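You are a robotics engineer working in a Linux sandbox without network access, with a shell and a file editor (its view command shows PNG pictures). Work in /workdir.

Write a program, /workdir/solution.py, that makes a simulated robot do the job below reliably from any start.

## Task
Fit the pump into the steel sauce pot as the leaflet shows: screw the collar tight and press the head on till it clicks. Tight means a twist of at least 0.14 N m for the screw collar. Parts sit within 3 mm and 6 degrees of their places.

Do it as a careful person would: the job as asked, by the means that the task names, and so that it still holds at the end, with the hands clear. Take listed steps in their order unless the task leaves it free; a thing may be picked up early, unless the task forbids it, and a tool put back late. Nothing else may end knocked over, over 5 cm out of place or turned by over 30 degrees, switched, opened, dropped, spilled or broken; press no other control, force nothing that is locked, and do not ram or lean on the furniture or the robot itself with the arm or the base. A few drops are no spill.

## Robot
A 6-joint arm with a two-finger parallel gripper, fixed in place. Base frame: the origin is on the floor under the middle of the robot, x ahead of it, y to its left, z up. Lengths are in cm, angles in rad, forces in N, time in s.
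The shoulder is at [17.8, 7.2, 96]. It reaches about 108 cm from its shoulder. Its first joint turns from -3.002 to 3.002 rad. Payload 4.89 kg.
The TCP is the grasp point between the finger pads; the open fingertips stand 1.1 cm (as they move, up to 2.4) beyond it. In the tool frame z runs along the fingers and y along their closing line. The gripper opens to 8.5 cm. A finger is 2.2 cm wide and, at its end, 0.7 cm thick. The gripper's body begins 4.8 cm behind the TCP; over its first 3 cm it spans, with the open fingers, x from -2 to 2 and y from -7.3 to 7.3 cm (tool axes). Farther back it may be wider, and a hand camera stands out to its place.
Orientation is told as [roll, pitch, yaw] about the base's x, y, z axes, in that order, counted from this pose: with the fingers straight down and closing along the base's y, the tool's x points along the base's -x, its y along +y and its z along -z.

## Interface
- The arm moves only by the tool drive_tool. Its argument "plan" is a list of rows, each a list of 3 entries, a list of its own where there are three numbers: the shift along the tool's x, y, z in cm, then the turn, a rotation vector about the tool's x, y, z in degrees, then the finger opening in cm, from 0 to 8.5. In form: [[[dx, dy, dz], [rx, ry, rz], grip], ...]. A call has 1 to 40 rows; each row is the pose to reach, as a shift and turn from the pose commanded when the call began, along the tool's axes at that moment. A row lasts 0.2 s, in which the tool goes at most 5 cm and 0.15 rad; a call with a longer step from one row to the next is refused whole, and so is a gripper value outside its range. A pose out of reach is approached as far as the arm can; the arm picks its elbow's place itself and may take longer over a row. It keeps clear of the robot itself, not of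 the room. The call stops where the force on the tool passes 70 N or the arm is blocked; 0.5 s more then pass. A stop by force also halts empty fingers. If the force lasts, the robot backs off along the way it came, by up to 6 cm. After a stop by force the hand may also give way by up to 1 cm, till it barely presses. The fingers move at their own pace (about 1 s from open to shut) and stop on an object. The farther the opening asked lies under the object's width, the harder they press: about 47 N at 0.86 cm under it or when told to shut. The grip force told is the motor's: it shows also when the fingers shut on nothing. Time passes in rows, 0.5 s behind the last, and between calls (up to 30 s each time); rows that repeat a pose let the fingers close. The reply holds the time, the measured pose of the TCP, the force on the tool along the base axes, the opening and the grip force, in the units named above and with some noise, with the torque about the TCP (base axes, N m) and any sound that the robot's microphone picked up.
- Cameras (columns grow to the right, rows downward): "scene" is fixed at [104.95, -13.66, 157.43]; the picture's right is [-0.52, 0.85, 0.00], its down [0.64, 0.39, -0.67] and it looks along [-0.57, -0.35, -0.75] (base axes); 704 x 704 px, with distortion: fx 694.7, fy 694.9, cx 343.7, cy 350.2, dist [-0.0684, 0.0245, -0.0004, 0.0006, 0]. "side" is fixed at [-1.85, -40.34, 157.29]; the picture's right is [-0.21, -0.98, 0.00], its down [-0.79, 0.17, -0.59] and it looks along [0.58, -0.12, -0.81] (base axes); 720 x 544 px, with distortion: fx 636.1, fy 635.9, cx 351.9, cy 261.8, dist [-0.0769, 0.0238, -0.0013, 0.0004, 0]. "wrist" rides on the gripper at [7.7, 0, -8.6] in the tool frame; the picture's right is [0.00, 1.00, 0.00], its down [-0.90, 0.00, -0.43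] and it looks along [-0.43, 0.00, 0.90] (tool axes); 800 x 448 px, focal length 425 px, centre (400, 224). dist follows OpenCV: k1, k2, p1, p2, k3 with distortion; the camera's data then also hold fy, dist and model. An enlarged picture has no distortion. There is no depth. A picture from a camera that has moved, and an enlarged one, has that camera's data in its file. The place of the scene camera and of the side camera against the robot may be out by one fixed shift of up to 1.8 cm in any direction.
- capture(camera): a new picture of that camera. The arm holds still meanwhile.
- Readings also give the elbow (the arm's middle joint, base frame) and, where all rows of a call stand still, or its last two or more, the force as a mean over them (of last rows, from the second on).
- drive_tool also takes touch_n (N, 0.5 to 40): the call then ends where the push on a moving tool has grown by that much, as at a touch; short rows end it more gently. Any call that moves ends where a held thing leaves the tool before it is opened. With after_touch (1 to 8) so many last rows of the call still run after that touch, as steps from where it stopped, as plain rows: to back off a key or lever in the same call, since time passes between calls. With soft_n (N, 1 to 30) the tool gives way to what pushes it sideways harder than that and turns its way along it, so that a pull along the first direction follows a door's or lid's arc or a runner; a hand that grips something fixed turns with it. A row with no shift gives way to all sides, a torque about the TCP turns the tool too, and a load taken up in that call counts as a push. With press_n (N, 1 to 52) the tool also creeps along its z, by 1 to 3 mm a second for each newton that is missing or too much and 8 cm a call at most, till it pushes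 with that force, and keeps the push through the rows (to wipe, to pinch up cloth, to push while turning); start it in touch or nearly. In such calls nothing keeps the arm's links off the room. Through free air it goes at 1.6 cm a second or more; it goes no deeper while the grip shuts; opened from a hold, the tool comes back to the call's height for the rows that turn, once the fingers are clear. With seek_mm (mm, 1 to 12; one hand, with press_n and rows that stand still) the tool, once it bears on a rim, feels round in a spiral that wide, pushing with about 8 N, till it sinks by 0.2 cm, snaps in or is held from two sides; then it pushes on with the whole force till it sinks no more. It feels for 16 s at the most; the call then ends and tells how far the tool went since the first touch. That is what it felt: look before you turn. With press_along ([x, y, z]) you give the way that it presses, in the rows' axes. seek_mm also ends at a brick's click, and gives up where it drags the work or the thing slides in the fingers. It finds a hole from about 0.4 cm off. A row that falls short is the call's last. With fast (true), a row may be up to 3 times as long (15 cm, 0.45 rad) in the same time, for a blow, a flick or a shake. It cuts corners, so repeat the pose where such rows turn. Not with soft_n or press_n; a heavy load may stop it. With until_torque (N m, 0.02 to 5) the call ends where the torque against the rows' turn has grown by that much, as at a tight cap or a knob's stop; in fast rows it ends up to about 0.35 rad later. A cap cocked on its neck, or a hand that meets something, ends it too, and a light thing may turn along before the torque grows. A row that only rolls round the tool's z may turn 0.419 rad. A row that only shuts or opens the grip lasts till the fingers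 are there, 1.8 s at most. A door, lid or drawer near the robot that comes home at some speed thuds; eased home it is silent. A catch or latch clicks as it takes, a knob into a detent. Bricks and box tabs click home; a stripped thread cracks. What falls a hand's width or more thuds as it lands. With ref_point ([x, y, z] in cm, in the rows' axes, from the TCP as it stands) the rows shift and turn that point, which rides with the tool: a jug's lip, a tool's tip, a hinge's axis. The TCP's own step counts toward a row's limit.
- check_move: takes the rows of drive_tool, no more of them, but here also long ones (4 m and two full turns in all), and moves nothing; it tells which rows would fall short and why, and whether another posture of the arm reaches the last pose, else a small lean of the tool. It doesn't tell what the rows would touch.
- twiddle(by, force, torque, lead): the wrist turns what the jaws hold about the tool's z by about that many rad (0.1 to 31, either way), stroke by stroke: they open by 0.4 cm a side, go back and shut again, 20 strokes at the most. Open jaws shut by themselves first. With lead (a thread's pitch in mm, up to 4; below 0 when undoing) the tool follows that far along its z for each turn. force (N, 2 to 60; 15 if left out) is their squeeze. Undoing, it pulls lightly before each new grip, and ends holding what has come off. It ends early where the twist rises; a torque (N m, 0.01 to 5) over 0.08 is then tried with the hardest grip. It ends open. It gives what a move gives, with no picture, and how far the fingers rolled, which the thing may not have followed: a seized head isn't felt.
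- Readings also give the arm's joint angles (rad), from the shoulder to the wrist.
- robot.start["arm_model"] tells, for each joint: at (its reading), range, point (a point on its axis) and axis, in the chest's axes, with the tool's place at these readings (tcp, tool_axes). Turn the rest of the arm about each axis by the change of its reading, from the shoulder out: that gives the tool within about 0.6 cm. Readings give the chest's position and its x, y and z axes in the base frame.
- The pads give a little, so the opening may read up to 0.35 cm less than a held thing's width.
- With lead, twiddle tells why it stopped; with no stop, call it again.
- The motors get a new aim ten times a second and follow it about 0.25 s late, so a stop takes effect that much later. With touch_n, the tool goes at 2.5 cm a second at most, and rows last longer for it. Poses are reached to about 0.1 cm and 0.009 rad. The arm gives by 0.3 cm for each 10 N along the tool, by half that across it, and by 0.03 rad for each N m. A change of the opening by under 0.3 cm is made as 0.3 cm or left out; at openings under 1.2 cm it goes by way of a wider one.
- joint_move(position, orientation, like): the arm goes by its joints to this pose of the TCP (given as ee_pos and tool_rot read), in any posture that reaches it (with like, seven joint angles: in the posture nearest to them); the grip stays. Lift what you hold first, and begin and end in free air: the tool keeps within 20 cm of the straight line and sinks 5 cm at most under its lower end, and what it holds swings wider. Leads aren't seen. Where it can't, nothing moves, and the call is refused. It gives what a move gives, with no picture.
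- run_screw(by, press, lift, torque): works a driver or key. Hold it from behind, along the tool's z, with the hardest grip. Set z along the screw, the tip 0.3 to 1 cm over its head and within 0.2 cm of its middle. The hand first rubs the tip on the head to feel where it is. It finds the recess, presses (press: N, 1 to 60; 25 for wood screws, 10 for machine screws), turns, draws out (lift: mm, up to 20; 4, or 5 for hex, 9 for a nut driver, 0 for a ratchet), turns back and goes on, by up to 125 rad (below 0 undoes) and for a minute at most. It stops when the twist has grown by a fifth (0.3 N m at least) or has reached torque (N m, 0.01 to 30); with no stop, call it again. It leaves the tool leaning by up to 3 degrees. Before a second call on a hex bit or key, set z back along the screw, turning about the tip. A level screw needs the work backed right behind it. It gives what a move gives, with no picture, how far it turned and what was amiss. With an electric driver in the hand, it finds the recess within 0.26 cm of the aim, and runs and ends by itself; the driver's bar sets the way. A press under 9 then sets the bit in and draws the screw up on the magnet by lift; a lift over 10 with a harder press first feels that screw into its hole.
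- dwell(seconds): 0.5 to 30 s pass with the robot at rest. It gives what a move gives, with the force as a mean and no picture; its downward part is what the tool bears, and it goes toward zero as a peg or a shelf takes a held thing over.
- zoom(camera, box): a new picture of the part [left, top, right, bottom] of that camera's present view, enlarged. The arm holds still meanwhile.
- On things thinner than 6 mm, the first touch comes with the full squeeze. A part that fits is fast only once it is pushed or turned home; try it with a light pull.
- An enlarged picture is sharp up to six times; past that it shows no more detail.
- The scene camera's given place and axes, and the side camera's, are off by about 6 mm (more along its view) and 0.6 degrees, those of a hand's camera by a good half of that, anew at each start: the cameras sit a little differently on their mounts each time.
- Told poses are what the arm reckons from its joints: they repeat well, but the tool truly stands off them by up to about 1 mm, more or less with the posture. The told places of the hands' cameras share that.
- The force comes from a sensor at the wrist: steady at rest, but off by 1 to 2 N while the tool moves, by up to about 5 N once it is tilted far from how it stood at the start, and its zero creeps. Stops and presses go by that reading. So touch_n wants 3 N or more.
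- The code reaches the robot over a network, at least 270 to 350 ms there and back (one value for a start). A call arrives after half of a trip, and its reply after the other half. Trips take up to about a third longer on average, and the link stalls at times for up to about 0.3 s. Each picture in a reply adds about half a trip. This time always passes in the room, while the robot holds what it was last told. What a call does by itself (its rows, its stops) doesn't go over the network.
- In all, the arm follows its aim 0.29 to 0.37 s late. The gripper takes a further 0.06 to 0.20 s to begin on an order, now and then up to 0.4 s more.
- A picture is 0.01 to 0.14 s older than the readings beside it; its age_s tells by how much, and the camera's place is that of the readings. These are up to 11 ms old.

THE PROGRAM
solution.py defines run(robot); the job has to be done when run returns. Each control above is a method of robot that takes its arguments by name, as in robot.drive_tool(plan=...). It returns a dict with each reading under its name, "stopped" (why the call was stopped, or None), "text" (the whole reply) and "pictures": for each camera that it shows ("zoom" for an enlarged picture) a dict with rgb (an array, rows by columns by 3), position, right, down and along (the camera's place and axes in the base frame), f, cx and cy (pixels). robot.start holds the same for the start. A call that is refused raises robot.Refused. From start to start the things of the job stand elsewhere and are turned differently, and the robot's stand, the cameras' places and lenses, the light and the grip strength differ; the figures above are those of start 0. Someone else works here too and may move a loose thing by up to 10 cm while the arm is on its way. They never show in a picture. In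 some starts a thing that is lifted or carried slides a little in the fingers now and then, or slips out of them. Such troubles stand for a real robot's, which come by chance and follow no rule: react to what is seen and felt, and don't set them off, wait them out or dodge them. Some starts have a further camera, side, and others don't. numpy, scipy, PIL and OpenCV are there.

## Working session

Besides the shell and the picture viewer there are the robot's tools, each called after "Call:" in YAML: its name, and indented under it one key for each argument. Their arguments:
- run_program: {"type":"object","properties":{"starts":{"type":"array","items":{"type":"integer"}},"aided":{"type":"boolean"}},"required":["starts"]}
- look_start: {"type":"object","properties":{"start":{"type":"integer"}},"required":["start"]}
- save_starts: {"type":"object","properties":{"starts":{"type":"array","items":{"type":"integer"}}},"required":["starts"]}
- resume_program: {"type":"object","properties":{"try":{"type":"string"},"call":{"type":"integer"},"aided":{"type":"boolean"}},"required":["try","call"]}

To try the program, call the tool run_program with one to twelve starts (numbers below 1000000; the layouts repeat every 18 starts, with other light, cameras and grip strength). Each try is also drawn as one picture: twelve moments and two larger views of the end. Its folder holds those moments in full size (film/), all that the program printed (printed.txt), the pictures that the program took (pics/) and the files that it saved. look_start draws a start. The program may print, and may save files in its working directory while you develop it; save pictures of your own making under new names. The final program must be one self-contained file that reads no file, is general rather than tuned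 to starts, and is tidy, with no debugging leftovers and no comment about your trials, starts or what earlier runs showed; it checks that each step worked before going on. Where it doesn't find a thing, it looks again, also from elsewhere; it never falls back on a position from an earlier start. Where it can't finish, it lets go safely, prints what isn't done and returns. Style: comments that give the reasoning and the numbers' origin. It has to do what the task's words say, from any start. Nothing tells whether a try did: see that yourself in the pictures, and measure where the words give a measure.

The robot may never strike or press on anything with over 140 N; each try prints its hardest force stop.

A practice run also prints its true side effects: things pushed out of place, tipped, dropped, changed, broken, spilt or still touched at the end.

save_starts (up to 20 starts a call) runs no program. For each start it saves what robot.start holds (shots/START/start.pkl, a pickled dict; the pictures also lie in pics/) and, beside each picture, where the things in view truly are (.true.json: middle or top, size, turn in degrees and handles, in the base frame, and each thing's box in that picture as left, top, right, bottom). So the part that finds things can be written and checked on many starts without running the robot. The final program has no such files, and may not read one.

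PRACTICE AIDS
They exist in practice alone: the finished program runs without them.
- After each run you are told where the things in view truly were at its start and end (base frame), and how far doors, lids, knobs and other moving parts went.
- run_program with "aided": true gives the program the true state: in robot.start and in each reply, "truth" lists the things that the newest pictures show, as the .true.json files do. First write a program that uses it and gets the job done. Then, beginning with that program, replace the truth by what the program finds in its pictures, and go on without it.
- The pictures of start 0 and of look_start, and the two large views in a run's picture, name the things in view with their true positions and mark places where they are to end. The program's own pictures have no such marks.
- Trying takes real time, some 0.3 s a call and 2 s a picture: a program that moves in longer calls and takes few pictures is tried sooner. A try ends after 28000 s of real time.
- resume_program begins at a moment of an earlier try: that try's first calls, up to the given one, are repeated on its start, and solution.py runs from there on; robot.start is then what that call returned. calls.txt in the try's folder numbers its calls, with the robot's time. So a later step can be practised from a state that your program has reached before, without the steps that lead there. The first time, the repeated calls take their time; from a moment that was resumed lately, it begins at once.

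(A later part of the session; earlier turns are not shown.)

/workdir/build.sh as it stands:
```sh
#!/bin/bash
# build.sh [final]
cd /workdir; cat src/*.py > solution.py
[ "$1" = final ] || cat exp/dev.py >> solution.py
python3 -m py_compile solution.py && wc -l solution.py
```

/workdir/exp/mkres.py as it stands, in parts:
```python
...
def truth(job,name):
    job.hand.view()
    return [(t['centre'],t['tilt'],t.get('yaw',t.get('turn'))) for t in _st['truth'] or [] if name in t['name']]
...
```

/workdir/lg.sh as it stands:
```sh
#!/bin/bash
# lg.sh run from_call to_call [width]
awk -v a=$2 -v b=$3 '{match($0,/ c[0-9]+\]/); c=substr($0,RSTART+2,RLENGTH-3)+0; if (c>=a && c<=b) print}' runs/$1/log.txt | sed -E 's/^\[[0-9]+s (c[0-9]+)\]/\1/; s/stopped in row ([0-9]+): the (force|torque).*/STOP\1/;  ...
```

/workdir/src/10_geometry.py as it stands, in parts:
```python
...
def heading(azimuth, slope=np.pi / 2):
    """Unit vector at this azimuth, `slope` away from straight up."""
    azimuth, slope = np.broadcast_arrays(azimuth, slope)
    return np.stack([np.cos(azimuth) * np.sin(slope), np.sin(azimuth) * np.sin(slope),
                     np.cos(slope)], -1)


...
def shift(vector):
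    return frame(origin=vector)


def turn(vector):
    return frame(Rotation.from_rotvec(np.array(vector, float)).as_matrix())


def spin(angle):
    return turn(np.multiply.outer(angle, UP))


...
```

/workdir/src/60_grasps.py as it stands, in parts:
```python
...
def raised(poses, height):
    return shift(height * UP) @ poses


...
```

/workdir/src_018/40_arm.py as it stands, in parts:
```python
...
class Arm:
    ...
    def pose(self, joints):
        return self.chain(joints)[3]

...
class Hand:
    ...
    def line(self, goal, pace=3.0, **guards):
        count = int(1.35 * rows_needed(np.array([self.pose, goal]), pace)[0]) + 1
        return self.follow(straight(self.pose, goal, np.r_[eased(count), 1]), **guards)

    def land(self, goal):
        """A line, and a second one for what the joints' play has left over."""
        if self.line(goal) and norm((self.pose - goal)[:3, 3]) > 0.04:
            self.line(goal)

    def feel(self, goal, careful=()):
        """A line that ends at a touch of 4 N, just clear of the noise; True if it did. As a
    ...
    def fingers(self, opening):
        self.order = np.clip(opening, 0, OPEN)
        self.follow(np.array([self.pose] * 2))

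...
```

Call:
resume_program:
  try: "019_start10"
  call: 242
  aided: true

```text
start 10: the program ran to its end; ended at 695 s after 64 calls; force stops 0; side effects: none; picture: runs/021_start10/film.png
truly, at the start (base frame, cm): steel sauce pot middle [62.6, -42.0, 80.3], turned -42.0 degrees; pump barrel middle [90.4, -39.8, 76.2], turned 117.0 degrees; pump spring middle [74.7, -53.9, 75.8], turned -22.0 degrees; pump plunger middle [42.8, -53.9, 77.3], turned 169.0 degrees; screw collar middle [52.7, -60.3, 75.7], turned -99.0 degrees; pump head middle [66.0, -61.5, 75.5], turned 87.0 degrees
truly, at the end (base frame, cm): steel sauce pot middle [62.6, -42.1, 80.3], turned -43.0 degrees; pump barrel middle [62.6, -42.1, 82.6], turned 6.0 degrees; pump spring middle [62.6, -42.1, 84.0], turned 27.0 degrees; pump plunger middle [62.6, -42.1, 89.1], turned -160.0 degrees; screw collar middle [62.6, -42.1, 87.0], turned -74.0 degrees; pump head middle [61.0, -43.8, 92.9], turned -43.0 degrees; pump parts stand middle [83.3, -45.1, 76.2], turned -170.0 degrees; leaflet middle [73.2, -77.4, 87.3], turned -176.0 degrees
before [([61.1, -43.7, 93.2], 7, -43.0)] [([62.5, -42.1, 89.1], 0, -160.0)]
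96.94 96.81 [-0.24  0.53 16.95] [ 0.07 -0.11  0.01]
15 [([61.0, -43.8, 92.9], 0, -43.0)] [([62.5, -42.1, 89.1], 0, -160.0)]
96.85 96.76 [ 0.31  2.18 43.67] [0.14 0.   0.01]
40 [([61.0, -43.8, 92.9], 0, -43.0)] [([62.6, -42.1, 89.1], 0, -160.0)]
grip 0 [([61.0, -43.8, 92.9], 0, -43.0)] [([62.6, -42.1, 89.1], 0, -160.0)]
grip 0.7 [([61.0, -43.8, 92.9], 0, -43.0)] [([62.6, -42.1, 89.1], 0, -160.0)]
grip -0.7 [([61.0, -43.8, 92.9], 0, -43.0)] [([62.6, -42.1, 89.1], 0, -160.0)]
```

```bash
cd /workdir && ./lg.sh 018_start7 203 209 120 | grep -E "take|drive"; cat > exp/r1.py <<'E'
def go(job):
    h=job.hand; base=h.pose.copy()
    for rise,yaw in ((-.7,0),(-.35,0),(-.7,.15),(-.35,.15),(-.7,.3),(-.35,.3),(-.1,.3),(-.1,.15),(0,0)):
        t0=truth(job,'pump head')[0]; c=np.array(t0[0]); p=raised(base,rise)@spin(yaw); p[:2,3]=(c-2.3*heading(np.radians(t0[2]-90)))[:2]
        h.land(p); h.fingers(3.76-.9); w0=h.opening; h.line(raised(p,1.5)); s=''
        for k in range(2):
            for ax in ([.4,0,.5],[0,.4,-.5]): h.line(shift([2,0,3])@p@turn(ax)); h.line(raised(p,1.5))
            r=h.robot.dwell(seconds=3); t=truth(job,'pump head')[0]; s+=f" {np.array(t[0])-h.pose[:3,3]-(c-p[:3,3])} t{t[1]} y{t[2]-t0[2]}/{h.opening}"
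        print(rise,yaw,w0,s)
        h.feel(raised(p,-2)); h.fingers(5)
        if t[1]>40: break
E
python exp/mkres.py 018_start7 exp/r1.py
```

```text
c203 > take head <[41.5 29.48 73.98] tilt0.0 yaw23> <[0. 0. 3.98] tilt180.0 yaw-40> 3.76 1.30
c208 drive 12 {'touch_n': 4.0} [41.43, 29.51, 77.98] F [0.3, 0.4, 0.7] Mz -0.01 w 5.05 q7 -2.436 
2209 solution.py
```

Call:
resume_program:
  try: "018_start7"
  call: 208
  aided: true

```text
start 7: the program ran to its end; ended at 913 s after 170 calls; force stops 0; side effects: none; picture: runs/022_start7/film.png
truly, at the start (base frame, cm): steel sauce pot middle [31.6, 47.2, 80.3], turned -140.0 degrees; pump barrel middle [31.6, 58.5, 75.3], turned -114.0 degrees; pump spring middle [51.0, 52.9, 75.8], turned 14.0 degrees; pump plunger middle [45.8, 38.4, 77.3], turned -163.0 degrees; screw collar middle [34.0, 31.7, 75.7], turned -35.0 degrees; pump head middle [43.7, 30.4, 75.5], turned 113.0 degrees; leaflet middle [72.3, 40.8, 87.3], turned -72.0 degrees; fountain crown middle [46.8, -8.5, 75.3], turned 90.0 degrees
truly, at the end (base frame, cm): steel sauce pot middle [31.6, 47.2, 80.3], turned -140.0 degrees; pump barrel middle [31.6, 47.3, 82.6], turned -92.0 degrees; pump spring middle [31.5, 47.3, 84.0], turned 33.0 degrees; pump plunger middle [31.6, 47.3, 89.1], turned -134.0 degrees; screw collar middle [31.6, 47.2, 87.0], turned -35.0 degrees; pump head middle [51.3, 30.6, 75.5], turned 77.0 degrees; leaflet middle [72.3, 40.8, 87.3], turned -72.0 degrees; pump parts stand middle [40.9, 67.3, 76.2], turned -77.0 degrees; fountain crown middle [46.8, -8.5, 75.3], turned 90.0 degrees
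-0.7 0 3.65  [ 3.13  1.58 -0.12] t28 y4.0/2.95 [ 4.47  1.91 -1.57] t0 y-6.0/2.88
-0.35 0 2.88  [ 2.96 -1.03 -0.96] t11 y-26.0/2.92 [ 3.41 -1.05 -1.51] t0 y-26.0/2.88
-0.7 0.15 3.75  [ 0.09 -0.07  0.18] t4 y-2.0/3.67 [ 0.08 -0.02  0.08] t4 y-2.0/3.67
-0.35 0.15 3.65  [ 0.06 -0.04 -0.02] t0 y0.0/3.65 [ 0.03 -0.    0.03] t0 y0.0/3.65
-0.7 0.3 3.67  [0.06 0.06 0.05] t0 y0.0/3.67 [-0.08 -0.08  0.2 ] t6 y0.0/3.67
-0.35 0.3 3.67  [-0.09 -0.    0.04] t0 y0.0/3.67 [-0.02  0.09  0.01] t0 y0.0/3.67
-0.1 0.3 3.67  [0.06 0.02 0.04] t0 y0.0/3.67 [ 0.08 -0.08  0.04] t0 y0.0/3.67
-0.1 0.15 3.65  [-0.12 -0.03  0.02] t6 y0.0/3.67 [-0.11 -0.06  0.09] t6 y0.0/3.67
0 0 3.67  [ 0.01 -0.01  0.07] t1 y0.0/3.67 [ 0.03 -0.18  0.17] t5 y0.0/3.67
```

```bash
cd /workdir && ./lg.sh 021_start10 20 46 110 | tail -22; sed -n 221,226p runs/019_start10/calls.txt | cut -c1-200
```

```text
c21 drive 6 {'touch_n': 4.0} [62.63, -42.1, 96.85] F [-0.2, 0.1, 2.2] Mz 0.0 w 0.0 q7 -1.651 STOP5
c22 drive 3 {} [62.62, -42.11, 96.85] F [-0.14, 0.36, 4.94] Mz 0.01 w 0.0 q7 -1.651 
c23 drive 3 {} [62.64, -42.12, 96.84] F [-0.26, 0.44, 6.95] Mz 0.01 w 0.0 q7 -1.651 
c24 drive 3 {} [62.66, -42.14, 96.83] F [-0.31, 0.63, 10.67] Mz 0.01 w 0.0 q7 -1.651 
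c25 drive 3 {} [62.62, -42.11, 96.83] F [0.38, 0.47, 13.15] Mz 0.01 w 0.0 q7 -1.651 
c26 drive 3 {} [62.66, -42.14, 96.82] F [0.13, 0.7, 16.73] Mz 0.0 w 0.0 q7 -1.651 
c27 drive 3 {} [62.63, -42.12, 96.82] F [0.46, 0.66, 19.04] Mz 0.0 w 0.0 q7 -1.653 
c28 drive 3 {} [62.66, -42.15, 96.81] F [0.38, 1.05, 22.56] Mz 0.01 w 0.0 q7 -1.653 
c29 drive 3 {} [62.64, -42.14, 96.81] F [0.53, 1.07, 24.75] Mz 0.0 w 0.0 q7 -1.653 
c30 drive 3 {} [62.64, -42.14, 96.8] F [0.49, 1.21, 28.54] Mz 0.0 w 0.0 q7 -1.653 
c31 drive 3 {} [62.66, -42.16, 96.77] F [0.43, 1.43, 32.19] Mz 0.01 w 0.0 q7 -1.653 
c32 drive 3 {} [62.68, -42.18, 96.77] F [0.34, 1.61, 34.24] Mz 0.0 w 0.0 q7 -1.653 
c33 drive 3 {} [62.7, -42.2, 96.76] F [-0.05, 2.1, 37.84] Mz 0.0 w 0.0 q7 -1.653 
c34 drive 3 {} [62.75, -42.21, 96.77] F [-0.2, 2.35, 39.9] Mz 0.01 w 0.0 q7 -1.653 
c35 drive 3 {} [62.72, -42.21, 96.76] F [0.31, 2.18, 43.67] Mz 0.01 w 0.0 q7 -1.653 
c42 drive 8 {'touch_n': 4.0} [62.57, -42.19, 95.01] F [-0.1, -0.2, 0.8] Mz 0.02 w 5.05 q7 -1.651 
221 545.3 s drive_tool
222 546.7 s drive_tool
223 549.0 s drive_tool
224 550.8 s drive_tool
225 553.3 s drive_tool
226 553.6 s capture
```

```bash
cd /workdir && wc -l src/*.py && cat src/80_job.py
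```

```text
     6 src/00_header.py
   150 src/10_geometry.py
   173 src/20_things.py
   434 src/30_vision.py
   190 src/40_arm.py
   240 src/50_room.py
   236 src/60_grasps.py
   272 src/70_scout.py
   438 src/80_job.py
  2139 total

# --------------------------------------------------------------------------------------
# The job.
# --------------------------------------------------------------------------------------

ATTEMPTS = 8
SQUEEZE = 0.9          # cm under a part's width: the full 47 N, and all parts are rigid
TIGHT = 0.14           # N m, as the task asks
HOLD_DOWN = 10.0       # N on the collar; without it the light pot turns along on the table
MOST_PRESS = 55.0      # N; push fits take 45 N at most
SPOUT_TOLERANCE = np.radians(2.0)     # well inside the 6 degrees allowed


class Job:
    def __init__(self, robot):
        self.hand = Hand(robot)
        self.room = Room(self.hand)
        self.scout, self.planner = Scout(self.room, robot.start), Planner(self.room)
        self.barrel, self.spring, self.plunger, self.collar, self.head = self.room.parts
        self.clicked = False
        self.steps = [("find the pot and the parts", self.scout.begin),
                      ("set the barrel into the pot", lambda: self.fit(self.barrel)),
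                      ("drop the spring into the barrel", lambda: self.fit(self.spring)),
                      ("set the plunger on the spring", lambda: self.fit(self.plunger)),
                      ("put the collar on", lambda: self.fit(self.collar)),
                      ("screw the collar tight", self.tighten),
                      ("press the head on", lambda: self.fit(self.head)),
                      ("turn the spout over the label", self.aim_spout)]

    def do(self):
        for number, (_, step) in enumerate(self.steps):
            for _ in range(ATTEMPTS):
                try:
                    step()
                    break
                except (Setback, self.hand.robot.Refused) as setback:
                    reason = setback
                    self.back_off()
            else:
                self.let_go()
                print(f"Not done ({reason}):", "; ".join(name for name, _ in self.steps[number:]))
                return
        self.let_go()

    # ---- Taking and laying down ----

    def back_off(self):
        """Out of whatever the fingers are at; a held part stays held."""
        hand = self.hand
        try:
            if not hand.part:
                hand.fingers(max(hand.order, min(hand.opening + FINGER_PLAY + SQUEEZE, OPEN)))
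            for goal in (raised(backed(hand.pose, 3), 2), backed(hand.pose, 3), raised(hand.pose, 3)):
                if np.isfinite(hand.arm.joints(goal)).all():
                    hand.line(goal)
                    break
        except (Setback, hand.robot.Refused):
            pass

    def let_go(self):
        hand = self.hand
        try:
            if hand.part:
                self.lay_down()
            self.withdraw()
        except (Setback, hand.robot.Refused):
            self.back_off()

    def withdraw(self):
        """Hands clear: up over everything on the table."""
        hand = self.hand
        if self.room.table is not None:
            azimuth, distance = hand.arm.out_from_shoulder(hand.pose[:3, 3])
            place = hand.arm.shoulder + min(distance, 50) * heading(azimuth)
            self.room.go(shift(np.r_[place[:2], self.room.table + 36]) @ spin(azimuth) @ DOWN)

    def close_on(self, part, width):
        """Shut the fingers; the pads' give makes a width read up to 0.35 cm less."""
        hand = self.hand
        hand.fingers(width - SQUEEZE)
        if not -0.4 < hand.opening - width < 0.25:
            raise Setback(f"the fingers didn't close on the {part.name}")

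    def take(self, part, pose, grasp, width, play):
        hand, room = self.hand, self.room
        room.go(backed(pose @ grasp, STANDOFF), width + play)
        # It may have been moved while the arm was on its way.
        round_from_above = part.lathed and abs(pose[2, 2]) > 0.9
        fit = Fit(part, pose, [hand.view()], freedom((0.15, 0.15, 0), (0, 0, 0.03 * (not round_from_above))),
                  room.things(part), reach=0.6)
        if fit.quality < FOUND - 0.15:
            raise Setback(f"the {part.name} isn't where it was")
        part.pose = fit.pose
        tool = part.pose @ grasp
        hand.land(backed(tool, STANDOFF - 1))
        if hand.feel(tool, careful=[0]) and norm((hand.pose - tool)[:3, 3]) > 0.2:
            raise Setback(f"the fingers met something beside the {part.name}")
        self.close_on(part, width)
        # The pads have centred it between them; in their plane it lies as it lay.
        off = (invert(hand.pose) @ tool)[:3, 3] * [1, 0, 1]
        hand.part, hand.hold, hand.held_width = part, shift(off) @ invert(grasp), hand.opening
        part.leads = []
        way_out = part.pose[:3, 2] * self.depth_in_pot(part) + LIFT * UP
        hand.line(shift(way_out) @ hand.pose, pace=1.5)

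    def over_pot(self, part, within=POT_RADIUS):
        return part.pose is not None and norm((part.centre - self.room.pot.centre)[:2]) < within

    def depth_in_pot(self, part):
        """How far it has to be drawn along its axis till a lift frees it."""
        if not self.over_pot(part, 2.5) or part.pose[2, 2] < 0.8:
            return 0
        return max(self.room.table + part.entry - part.pose[2, 3] - 2, 0.1)

    def lay_down(self):
        """Set the held part on free table, where it is best taken again. It is let go only
        once the table is felt under it."""
        hand, part = self.hand, self.hand.part
        for _ in range(3):
            pose = self.planner.laying(part, invert(hand.hold), hand.held_width)
            tool = pose @ invert(hand.hold)
            self.room.go(raised(tool, LIFT))
            if hand.feel(raised(tool, -1.0), careful=[1.0, 0]):
                hand.release(hand.held_width + FINGER_PLAY)
                hand.line(backed(hand.pose, STANDOFF))
                return
            hand.line(raised(tool, LIFT))
            self.room.clutter.doubt(carry(pose, part.middle))
        raise Setback(f"no table was felt under the {part.name}")

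    def slide_clear(self, part):
        hand = self.hand
        if self.over_pot(part):
            raise Setback(f"there is no room to take the {part.name}")
        first, last = self.planner.stroke(part)
        self.room.go(backed(first, STANDOFF), 0)
        if not hand.feel(first):
            hand.feel(last)
            part.pose = shift((hand.pose - first)[:3, 3] * 0.8) @ part.pose
        hand.line(backed(hand.pose, STANDOFF))

    def fetch(self, part):
        """Get the part into the hand in a way that lets it be fitted, by a second or third
        grip where it lies badly."""
        hand, planner = self.hand, self.planner
        for _ in range(6):
            if not hand.part:
                if part.pose is None or not self.depth_in_pot(part):
                    self.scout.locate(part)
                pick = planner.pick(part)
                if pick is None:
                    self.slide_clear(part)
                    continue
                self.take(part, *pick)
            if planner.insertion(part, hand.hold, hand.held_width) is not None:
                return
            self.lay_down()
        raise Setback(f"the {part.name} couldn't be taken the right way")

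    # ---- Fitting ----

    def fit(self, part):
        """One attempt to bring a part to its place, from whatever state it is in."""
        hand = self.hand
        if not hand.part and self.over_pot(part) and self.confirm(part):
            return
        if part is self.head and not hand.part:
            self.scout.measure_label()
        self.fetch(part)
        self.insert(part)
        if part is self.head:
            self.press_head()
        hand.release(hand.held_width + FINGER_PLAY)
        hand.line(backed(hand.pose, STANDOFF))
        if not self.confirm(part):
            raise Setback(f"the {part.name} doesn't sit right")

    def measure_hold(self):
        """A part can slide and tip between the pads, but not leave their middle plane. One
        camera tells depth badly, so a slide is believed only where it explains more."""
        hand, part = self.hand, self.hand.part
        pose = hand.pose @ hand.hold
        view = hand.view(carry(pose, part.middle), part.size + 1.5)
        pads = carry(hand.pose, [0, 0, fingertip(hand.held_width) - 1])
        # Only the head, held by a thin rim, can also tip sideways.
        rim = 0.01 if part.lathed else 0.08
        firm, slid = (Fit(part, pose, [view], freedom(*free, hand.pose[:3, :3]), pivot=pads, held=True)
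                      for free in (((0.03, 0.02, 0.03), (0.004, 0.004, rim / 4)),
                                   ((0.35, 0.02, 0.35), (rim, 0.14, rim))))
        fit = slid if slid.quality > firm.quality + 0.07 else firm
        if fit.quality > FOUND - 0.15:
            hand.hold = invert(hand.pose) @ fit.pose

    def aim_point(self, part, view):
        """Where the opening or the stem's end is that the part has to meet."""
        room = self.room
        if part is self.barrel:
            return room.pot.pose[:3, 3] + NECK_TOP * UP
        guide, top, tip = ((self.barrel, BARREL_LENGTH, 0) if part in (self.spring, self.plunger)
                           else (self.plunger, PLUNGER_LENGTH, 0.025))
        fit = Fit(guide, guide.pose, [view], freedom((0.07, 0.07, 0), (tip, tip, 0)),
                  room.things(guide), reach=0.4)
        if fit.quality > FOUND:
            guide.pose = fit.pose
        return carry(guide.pose, top * UP)

    def sight(self, part, yaw):
        """From just beside the way in, measure the pot and the part in the fingers."""
        hand, room, scout = self.hand, self.room, self.scout
        for _ in range(3):
            foot = room.pot.pose[:3, 3]
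            hover = shift(foot + (part.entry + 1) * UP) @ spin(yaw) @ invert(hand.hold)
            joints = hand.arm.joints(hover)

            def cost(tools, directions):
                """Near the way in, with the held part well over the table and bare table behind it."""
                cameras, ends = carry(tools, hand.eye.mount[:3, 3]), carry(tools, hand.hold[:3, 3])
                rays = (ends - cameras) / np.minimum((ends - cameras)[:, 2:], -1)
                behind = cameras + rays * (room.table - cameras[:, 2:])
                plain = np.min([room.clutter.distance(behind), room.clutter.table_inset(behind),
                                room.distance(behind, [room.pot])], 0)
                return (1.5 * norm(hand.arm.joints(tools) - joints) + ramp(-plain, -4, 0)
                        + 2.5 * ramp(-room.clutter.table_inset(ends), -16, -4)
                        + 3 * ramp(angle_between(directions, UP), 0.6, 1.0))

            view = scout.look((foot + (POT_SHOULDER + part.entry) / 2 * UP)[None], 19, cost, room.things(),
                              yaw=np.arctan2(hover[0, 1], hover[1, 1]) * -1)
            if scout.sight_pot([view]):
                self.measure_hold()
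                return self.aim_point(part, view)
            scout.refind_pot([view])
        raise Setback("the pot can't be measured")

    def lower(self, part, yaw, aim, low):
        """Down the pot's axis till the part bears or is at `low`. True if it touched."""
        hand, room = self.hand, self.room

        def tool_at(height, over):
            return shift(np.r_[over[:2], room.table + height]) @ spin(yaw) @ invert(hand.hold)

        hover = tool_at(part.entry + 0.8, aim)
        room.go(raised(hover, 0.6))
        hand.land(hover)
        legs = [(low - (0 if part.landing is None else 1.2), aim)]
        if part is self.collar:
            # Its hole goes onto the stem first, and only then its skirt onto the neck.
            legs = [(part.narrows[0] - 0.7, aim), (low - 1.2, room.pot.pose[:3, 3])]
        return any(hand.feel(tool_at(end, over), [height - end for height in part.narrows + [low]])
                   for end, over in legs)

    def insert(self, part):
        """Lower the held part into its place by touch. Where it stops short, measure anew, then
        try a millimetre either way along the camera's view, and then take a new grip."""
        hand, room, planner = self.hand, self.room, self.planner
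        yaw = self.scout.label if part is self.head else None
        for tries, aside in enumerate((0, 0, 0.13, -0.13)):
            yaw = planner.insertion(part, hand.hold, hand.held_width, yaw)
            if yaw is not None:
                aim = self.sight(part, yaw)
                yaw = planner.insertion(part, hand.hold, hand.held_width, yaw)
            if yaw is None:
                raise Setback(f"the {part.name} has slid too far in the fingers")
            aim += aside * np.cross((spin(yaw) @ invert(hand.hold))[:3, 1], UP)
            low = planner.release_height(part, hand.hold, hand.held_width)
            touched = self.lower(part, yaw, aim, low)
            height = (hand.pose @ hand.hold)[2, 3] - room.table
            # If it keeps bearing at a slightly wrong height, it has slid unseen along its axis.
            if touched == (part.landing is not None) and abs(height - low) < 0.4 + 0.15 * tries:
                if touched or self.scout.sight_pot([hand.view()], within=0.2):
                    return
            # Barrel and plunger slide home by themselves once their wide part is well inside.
            if touched and part in (self.barrel, self.plunger) and low < height < part.narrows[0] - 1.3:
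                return
            hand.line(raised(hand.pose, part.entry + 1.4 - height), pace=1.5)
        self.lay_down()
        raise Setback(f"the {part.name} doesn't go in")

    def press_head(self):
        """The arm gives 0.3 cm for 10 N, so each step adds about 5 N. Stop at the click."""
        hand = self.hand
        hand.heard, rest = "", hand.force[2]
        for _ in range(24):
            step = shift(hand.pose[:3, :3].T @ (-0.16 * UP))
            hand.follow(np.array([hand.pose @ step] * 3))
            if hand.heard or hand.force[2] - rest > MOST_PRESS:
                break
        self.clicked = self.clicked or bool(hand.heard)
        hand.follow(np.array([raised(hand.pose, 0.03 * max(hand.force[2] - rest, 0))] * 2))

    def inspect(self, part, heights=(0,)):
        """The part's pose on the pot, from two sides; None if it isn't seen there."""
        room, scout, views = self.room, self.scout, []
        for _ in range(2):
            top = room.pot.pose[:3, 3] + (part.seat + part.corners[:, 2].max() - 1.5) * UP
            views.append(scout.look(top[None], 24, scout.anew(views, top, 0.75), room.things()))
            if not scout.sight_pot(views[-1:]):
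                scout.refind_pot(views[-1:])
                views = views[-1:]
        scout.sight_pot(views, within=0.2)
        seat = room.seat_of(part) @ spin(np.arctan2(part.pose[1, 0], part.pose[0, 0]))
        free = freedom((0.15, 0.15, 0.5), (0.08, 0.08, 0 if part.lathed else 0.15))
        fit = max((Fit(part, raised(seat, height), views, free, room.things(part), pivot=top)
                   for height in heights), key=lambda fit: fit.weight)
        return fit.pose if fit.quality > FOUND - 0.1 else None

    def spring_inside(self):
        """A little off the axis, the barrel's mouth shows either coils or a smooth white wall."""
        room, mouth = self.room, carry(self.barrel.pose, BARREL_LENGTH * UP)
        view = self.scout.look(mouth[None], 20, lambda tools, directions: (
            8 * abs(angle_between(directions, UP) - 0.28) + 0.3 * tilt_of(tools)), room.things())
        if not self.scout.sight_pot([view]):
            self.scout.refind_pot([view])
            raise Setback("the pot has been moved")
        seat, mouth = room.seat_of(self.spring), carry(self.barrel.pose, BARREL_LENGTH * UP)
        close = self.hand.view(mouth, 3)
        where = close.mask([mouth + ring(0.8, 0)]) & close.mask(self.spring.hulls(seat))
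        return close.coil(mouth)[where > 0].sum() / max(where.sum(), 1)

    def confirm(self, part):
        """See whether the part, let go, sits as it should; note its pose, or that it is gone."""
        room = self.room
        if part is self.spring:
            part.fitted = self.spring_inside() > 0.78
            part.pose = room.seat_of(part) if part.fitted else None
            return part.fitted
        part.pose = self.inspect(part, (0, 1.5, 3))
        if part.pose is not None:
            # The collar is still to be screwed down.
            proud = part.pose[2, 3] - room.table - (part.landing if part is self.collar else part.seat)
            part.fitted = proud < 0.3 and angle_between(part.pose[:3, 2], UP) < np.radians(5)
        if part is self.head and self.clicked:
            if part.pose is None:
                part.pose = room.seat_of(part) @ spin(self.scout.label)
                raise Setback("the head can't be measured")
            part.fitted = True
        return part.fitted

    # ---- Turning ----

    def roll_range(self, place, opening):
        """The longest run of upright tool poses at this place, clockwise from above, that the
        wrist and the surroundings allow."""
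        hand, room = self.hand, self.room
        tools = shift(place) @ spin(-circle_steps(60)) @ DOWN
        rolls = hand.arm.joints(tools)[:, 5]
        tools = tools[np.argsort(rolls)][:np.isfinite(rolls).sum()]
        runs, _ = ndimage.label(room.clearance(tools, opening, (room.pot, *room.parts)) > 1)
        if not runs.any():
            raise Setback("there is no room to turn the hand over the pot")
        return tools[runs == np.bincount(runs[runs > 0]).argmax()][1:-1]

    def rolled(self, angle, pace):
        """Rows that roll the tool about its own axis from where it is."""
        count = int(abs(angle) / pace) + 1
        return self.hand.pose @ spin(angle * np.r_[np.arange(1, count + 1), count] / count)

    def wring(self, most, zero):
        """Turn on in small steps, bearing down with about 8 N. The twist rises to 0.22 N m
        over the last 25 degrees and then by 0.6 N m a degree. Gives the twist reached."""
        hand = self.hand
        hand.follow(np.array([raised(hand.pose, -0.33)] * 2))
        twists, turned, firm = [0.0], 0.0, 0.0
        # Past 0.35 rad at a good twist, the pot is turning along.
        while turned < most and firm < 0.35 and twists[-1] < 2 * TIGHT:
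            step = 0.012 if twists[-1] > TIGHT else 0.03
            hand.follow(np.array([hand.pose @ spin(step)] * 2))
            twists.append(hand.torque[2] - zero)
            turned, firm = turned + step, firm + step * (twists[-1] > 1.3 * TIGHT)
        return twists[-1] if twists[-1] >= 2 * TIGHT else np.median(twists[-5:])

    def tighten(self):
        """Screw the collar down in long strokes till it is snug, then gently home. A stop by
        torque lets the tool turn back a little, so it can't be the last word."""
        hand, room, collar = self.hand, self.room, self.collar
        radius, _, _, reach = collar.grips[0]
        width, opening = 2 * radius, 2 * radius + 1.8
        pose = self.inspect(collar, (0.3,))
        if pose is None:
            raise Setback("the collar isn't on the pot")
        place = np.r_[room.pot.pose[:2, 3], pose[2, 3] + reach + fingertip(width)]
        stroke = self.roll_range(place, opening)
        span = 2 * np.pi / 60 * (len(stroke) - 1)
        room.go(raised(stroke[0], STANDOFF + 1), opening)
        hand.land(raised(stroke[0], STANDOFF))
        if hand.feel(stroke[0]):
            raise Setback("the fingers met the collar")
        twist, first = 0.0, hand.joints[5]
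        for number in range(int(18 / span) + 3):     # the thread runs about 13 rad
            if number:
                hand.line(shift(place - hand.pose[:3, 3]) @ hand.pose)
                hand.follow(self.rolled(first - hand.joints[5], 0.35))
            zero = hand.torque[2]
            self.close_on(collar, width)
            zero = (zero + hand.torque[2]) / 2
            if twist > TIGHT / 2 or not hand.follow(self.rolled(span, 0.1), press_n=HOLD_DOWN,
                                                    until_torque=0.1):
                twist = self.wring(min(first + span + 0.1 - hand.joints[5], 0.9), zero)
            hand.fingers(opening)
            if twist > 1.4 * TIGHT:
                break
        hand.line(raised(hand.pose, STANDOFF + 1))
        pose = self.inspect(collar)
        if pose is None or twist < 1.4 * TIGHT or pose[2, 3] - room.table - collar.seat > 0.25:
            raise Setback("the collar isn't tight")
        collar.pose = pose

    def aim_spout(self):
        """The leaflet has the spout over the label. The head turns freely on its plunger."""
        hand, room, head = self.hand, self.room, self.head
        radius, _, _, reach = head.grips[0]
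        self.scout.measure_label()
        for _ in range(4):
            off = wrap(np.arctan2(head.pose[1, 0], head.pose[0, 0]) - self.scout.label)
            if abs(off) < SPOUT_TOLERANCE:
                return
            place = carry(head.pose, (reach + fingertip(2 * radius)) * UP)
            stroke = self.roll_range(place, 2 * radius + FINGER_PLAY)
            stroke = stroke if off > 0 else stroke[::-1]
            # The pads must stand beside the spout, not on it.
            starts = np.flatnonzero(abs(stroke[:, :3, 0] @ head.pose[:3, 0]) > 0.75)
            if not len(starts):
                raise Setback("there is no room to turn the head")
            angle = np.sign(off) * min(abs(off), 2 * np.pi / 60 * (len(stroke) - 1 - starts[0]))
            room.go(raised(stroke[starts[0]], STANDOFF), 2 * radius + FINGER_PLAY)
            if hand.feel(stroke[starts[0]]):
                raise Setback("the fingers met the head")
            self.close_on(head, 2 * radius)
            hand.follow(self.rolled(angle, 0.1))
            hand.fingers(2 * radius + FINGER_PLAY)
            hand.line(raised(hand.pose, STANDOFF))
            head.pose = head.pose @ spin(-angle)
            self.confirm(head)
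            self.scout.measure_label()
        raise Setback("the spout doesn't stay over the label")


def run(robot):
    Job(robot).do()
```

```bash
cd /workdir; cat build.sh; cat exp/ed.py
```

```text
#!/bin/bash
# build.sh [final]
cd /workdir; cat src/*.py > solution.py
[ "$1" = final ] || cat exp/dev.py >> solution.py
python3 -m py_compile solution.py && wc -l solution.py
import os; os.chdir('/workdir')
def _p(p): return p if '/' in p else [f'src/{f}' for f in sorted(os.listdir('src')) if f.startswith(p)][0]
def sub(p,old,new,n=1):
    p=_p(p); s=open(p).read(); assert s.count(old)>=1,(p,old); open(p,'w').write(s.replace(old,new) if n==0 else s.replace(old,new,n))
def cut(p,a,b,new):
    p=_p(p); s=open(p).read(); i=s.index(a); j=s.index(b,i) if b else len(s); open(p,'w').write(s[:i]+new+s[j:])
```

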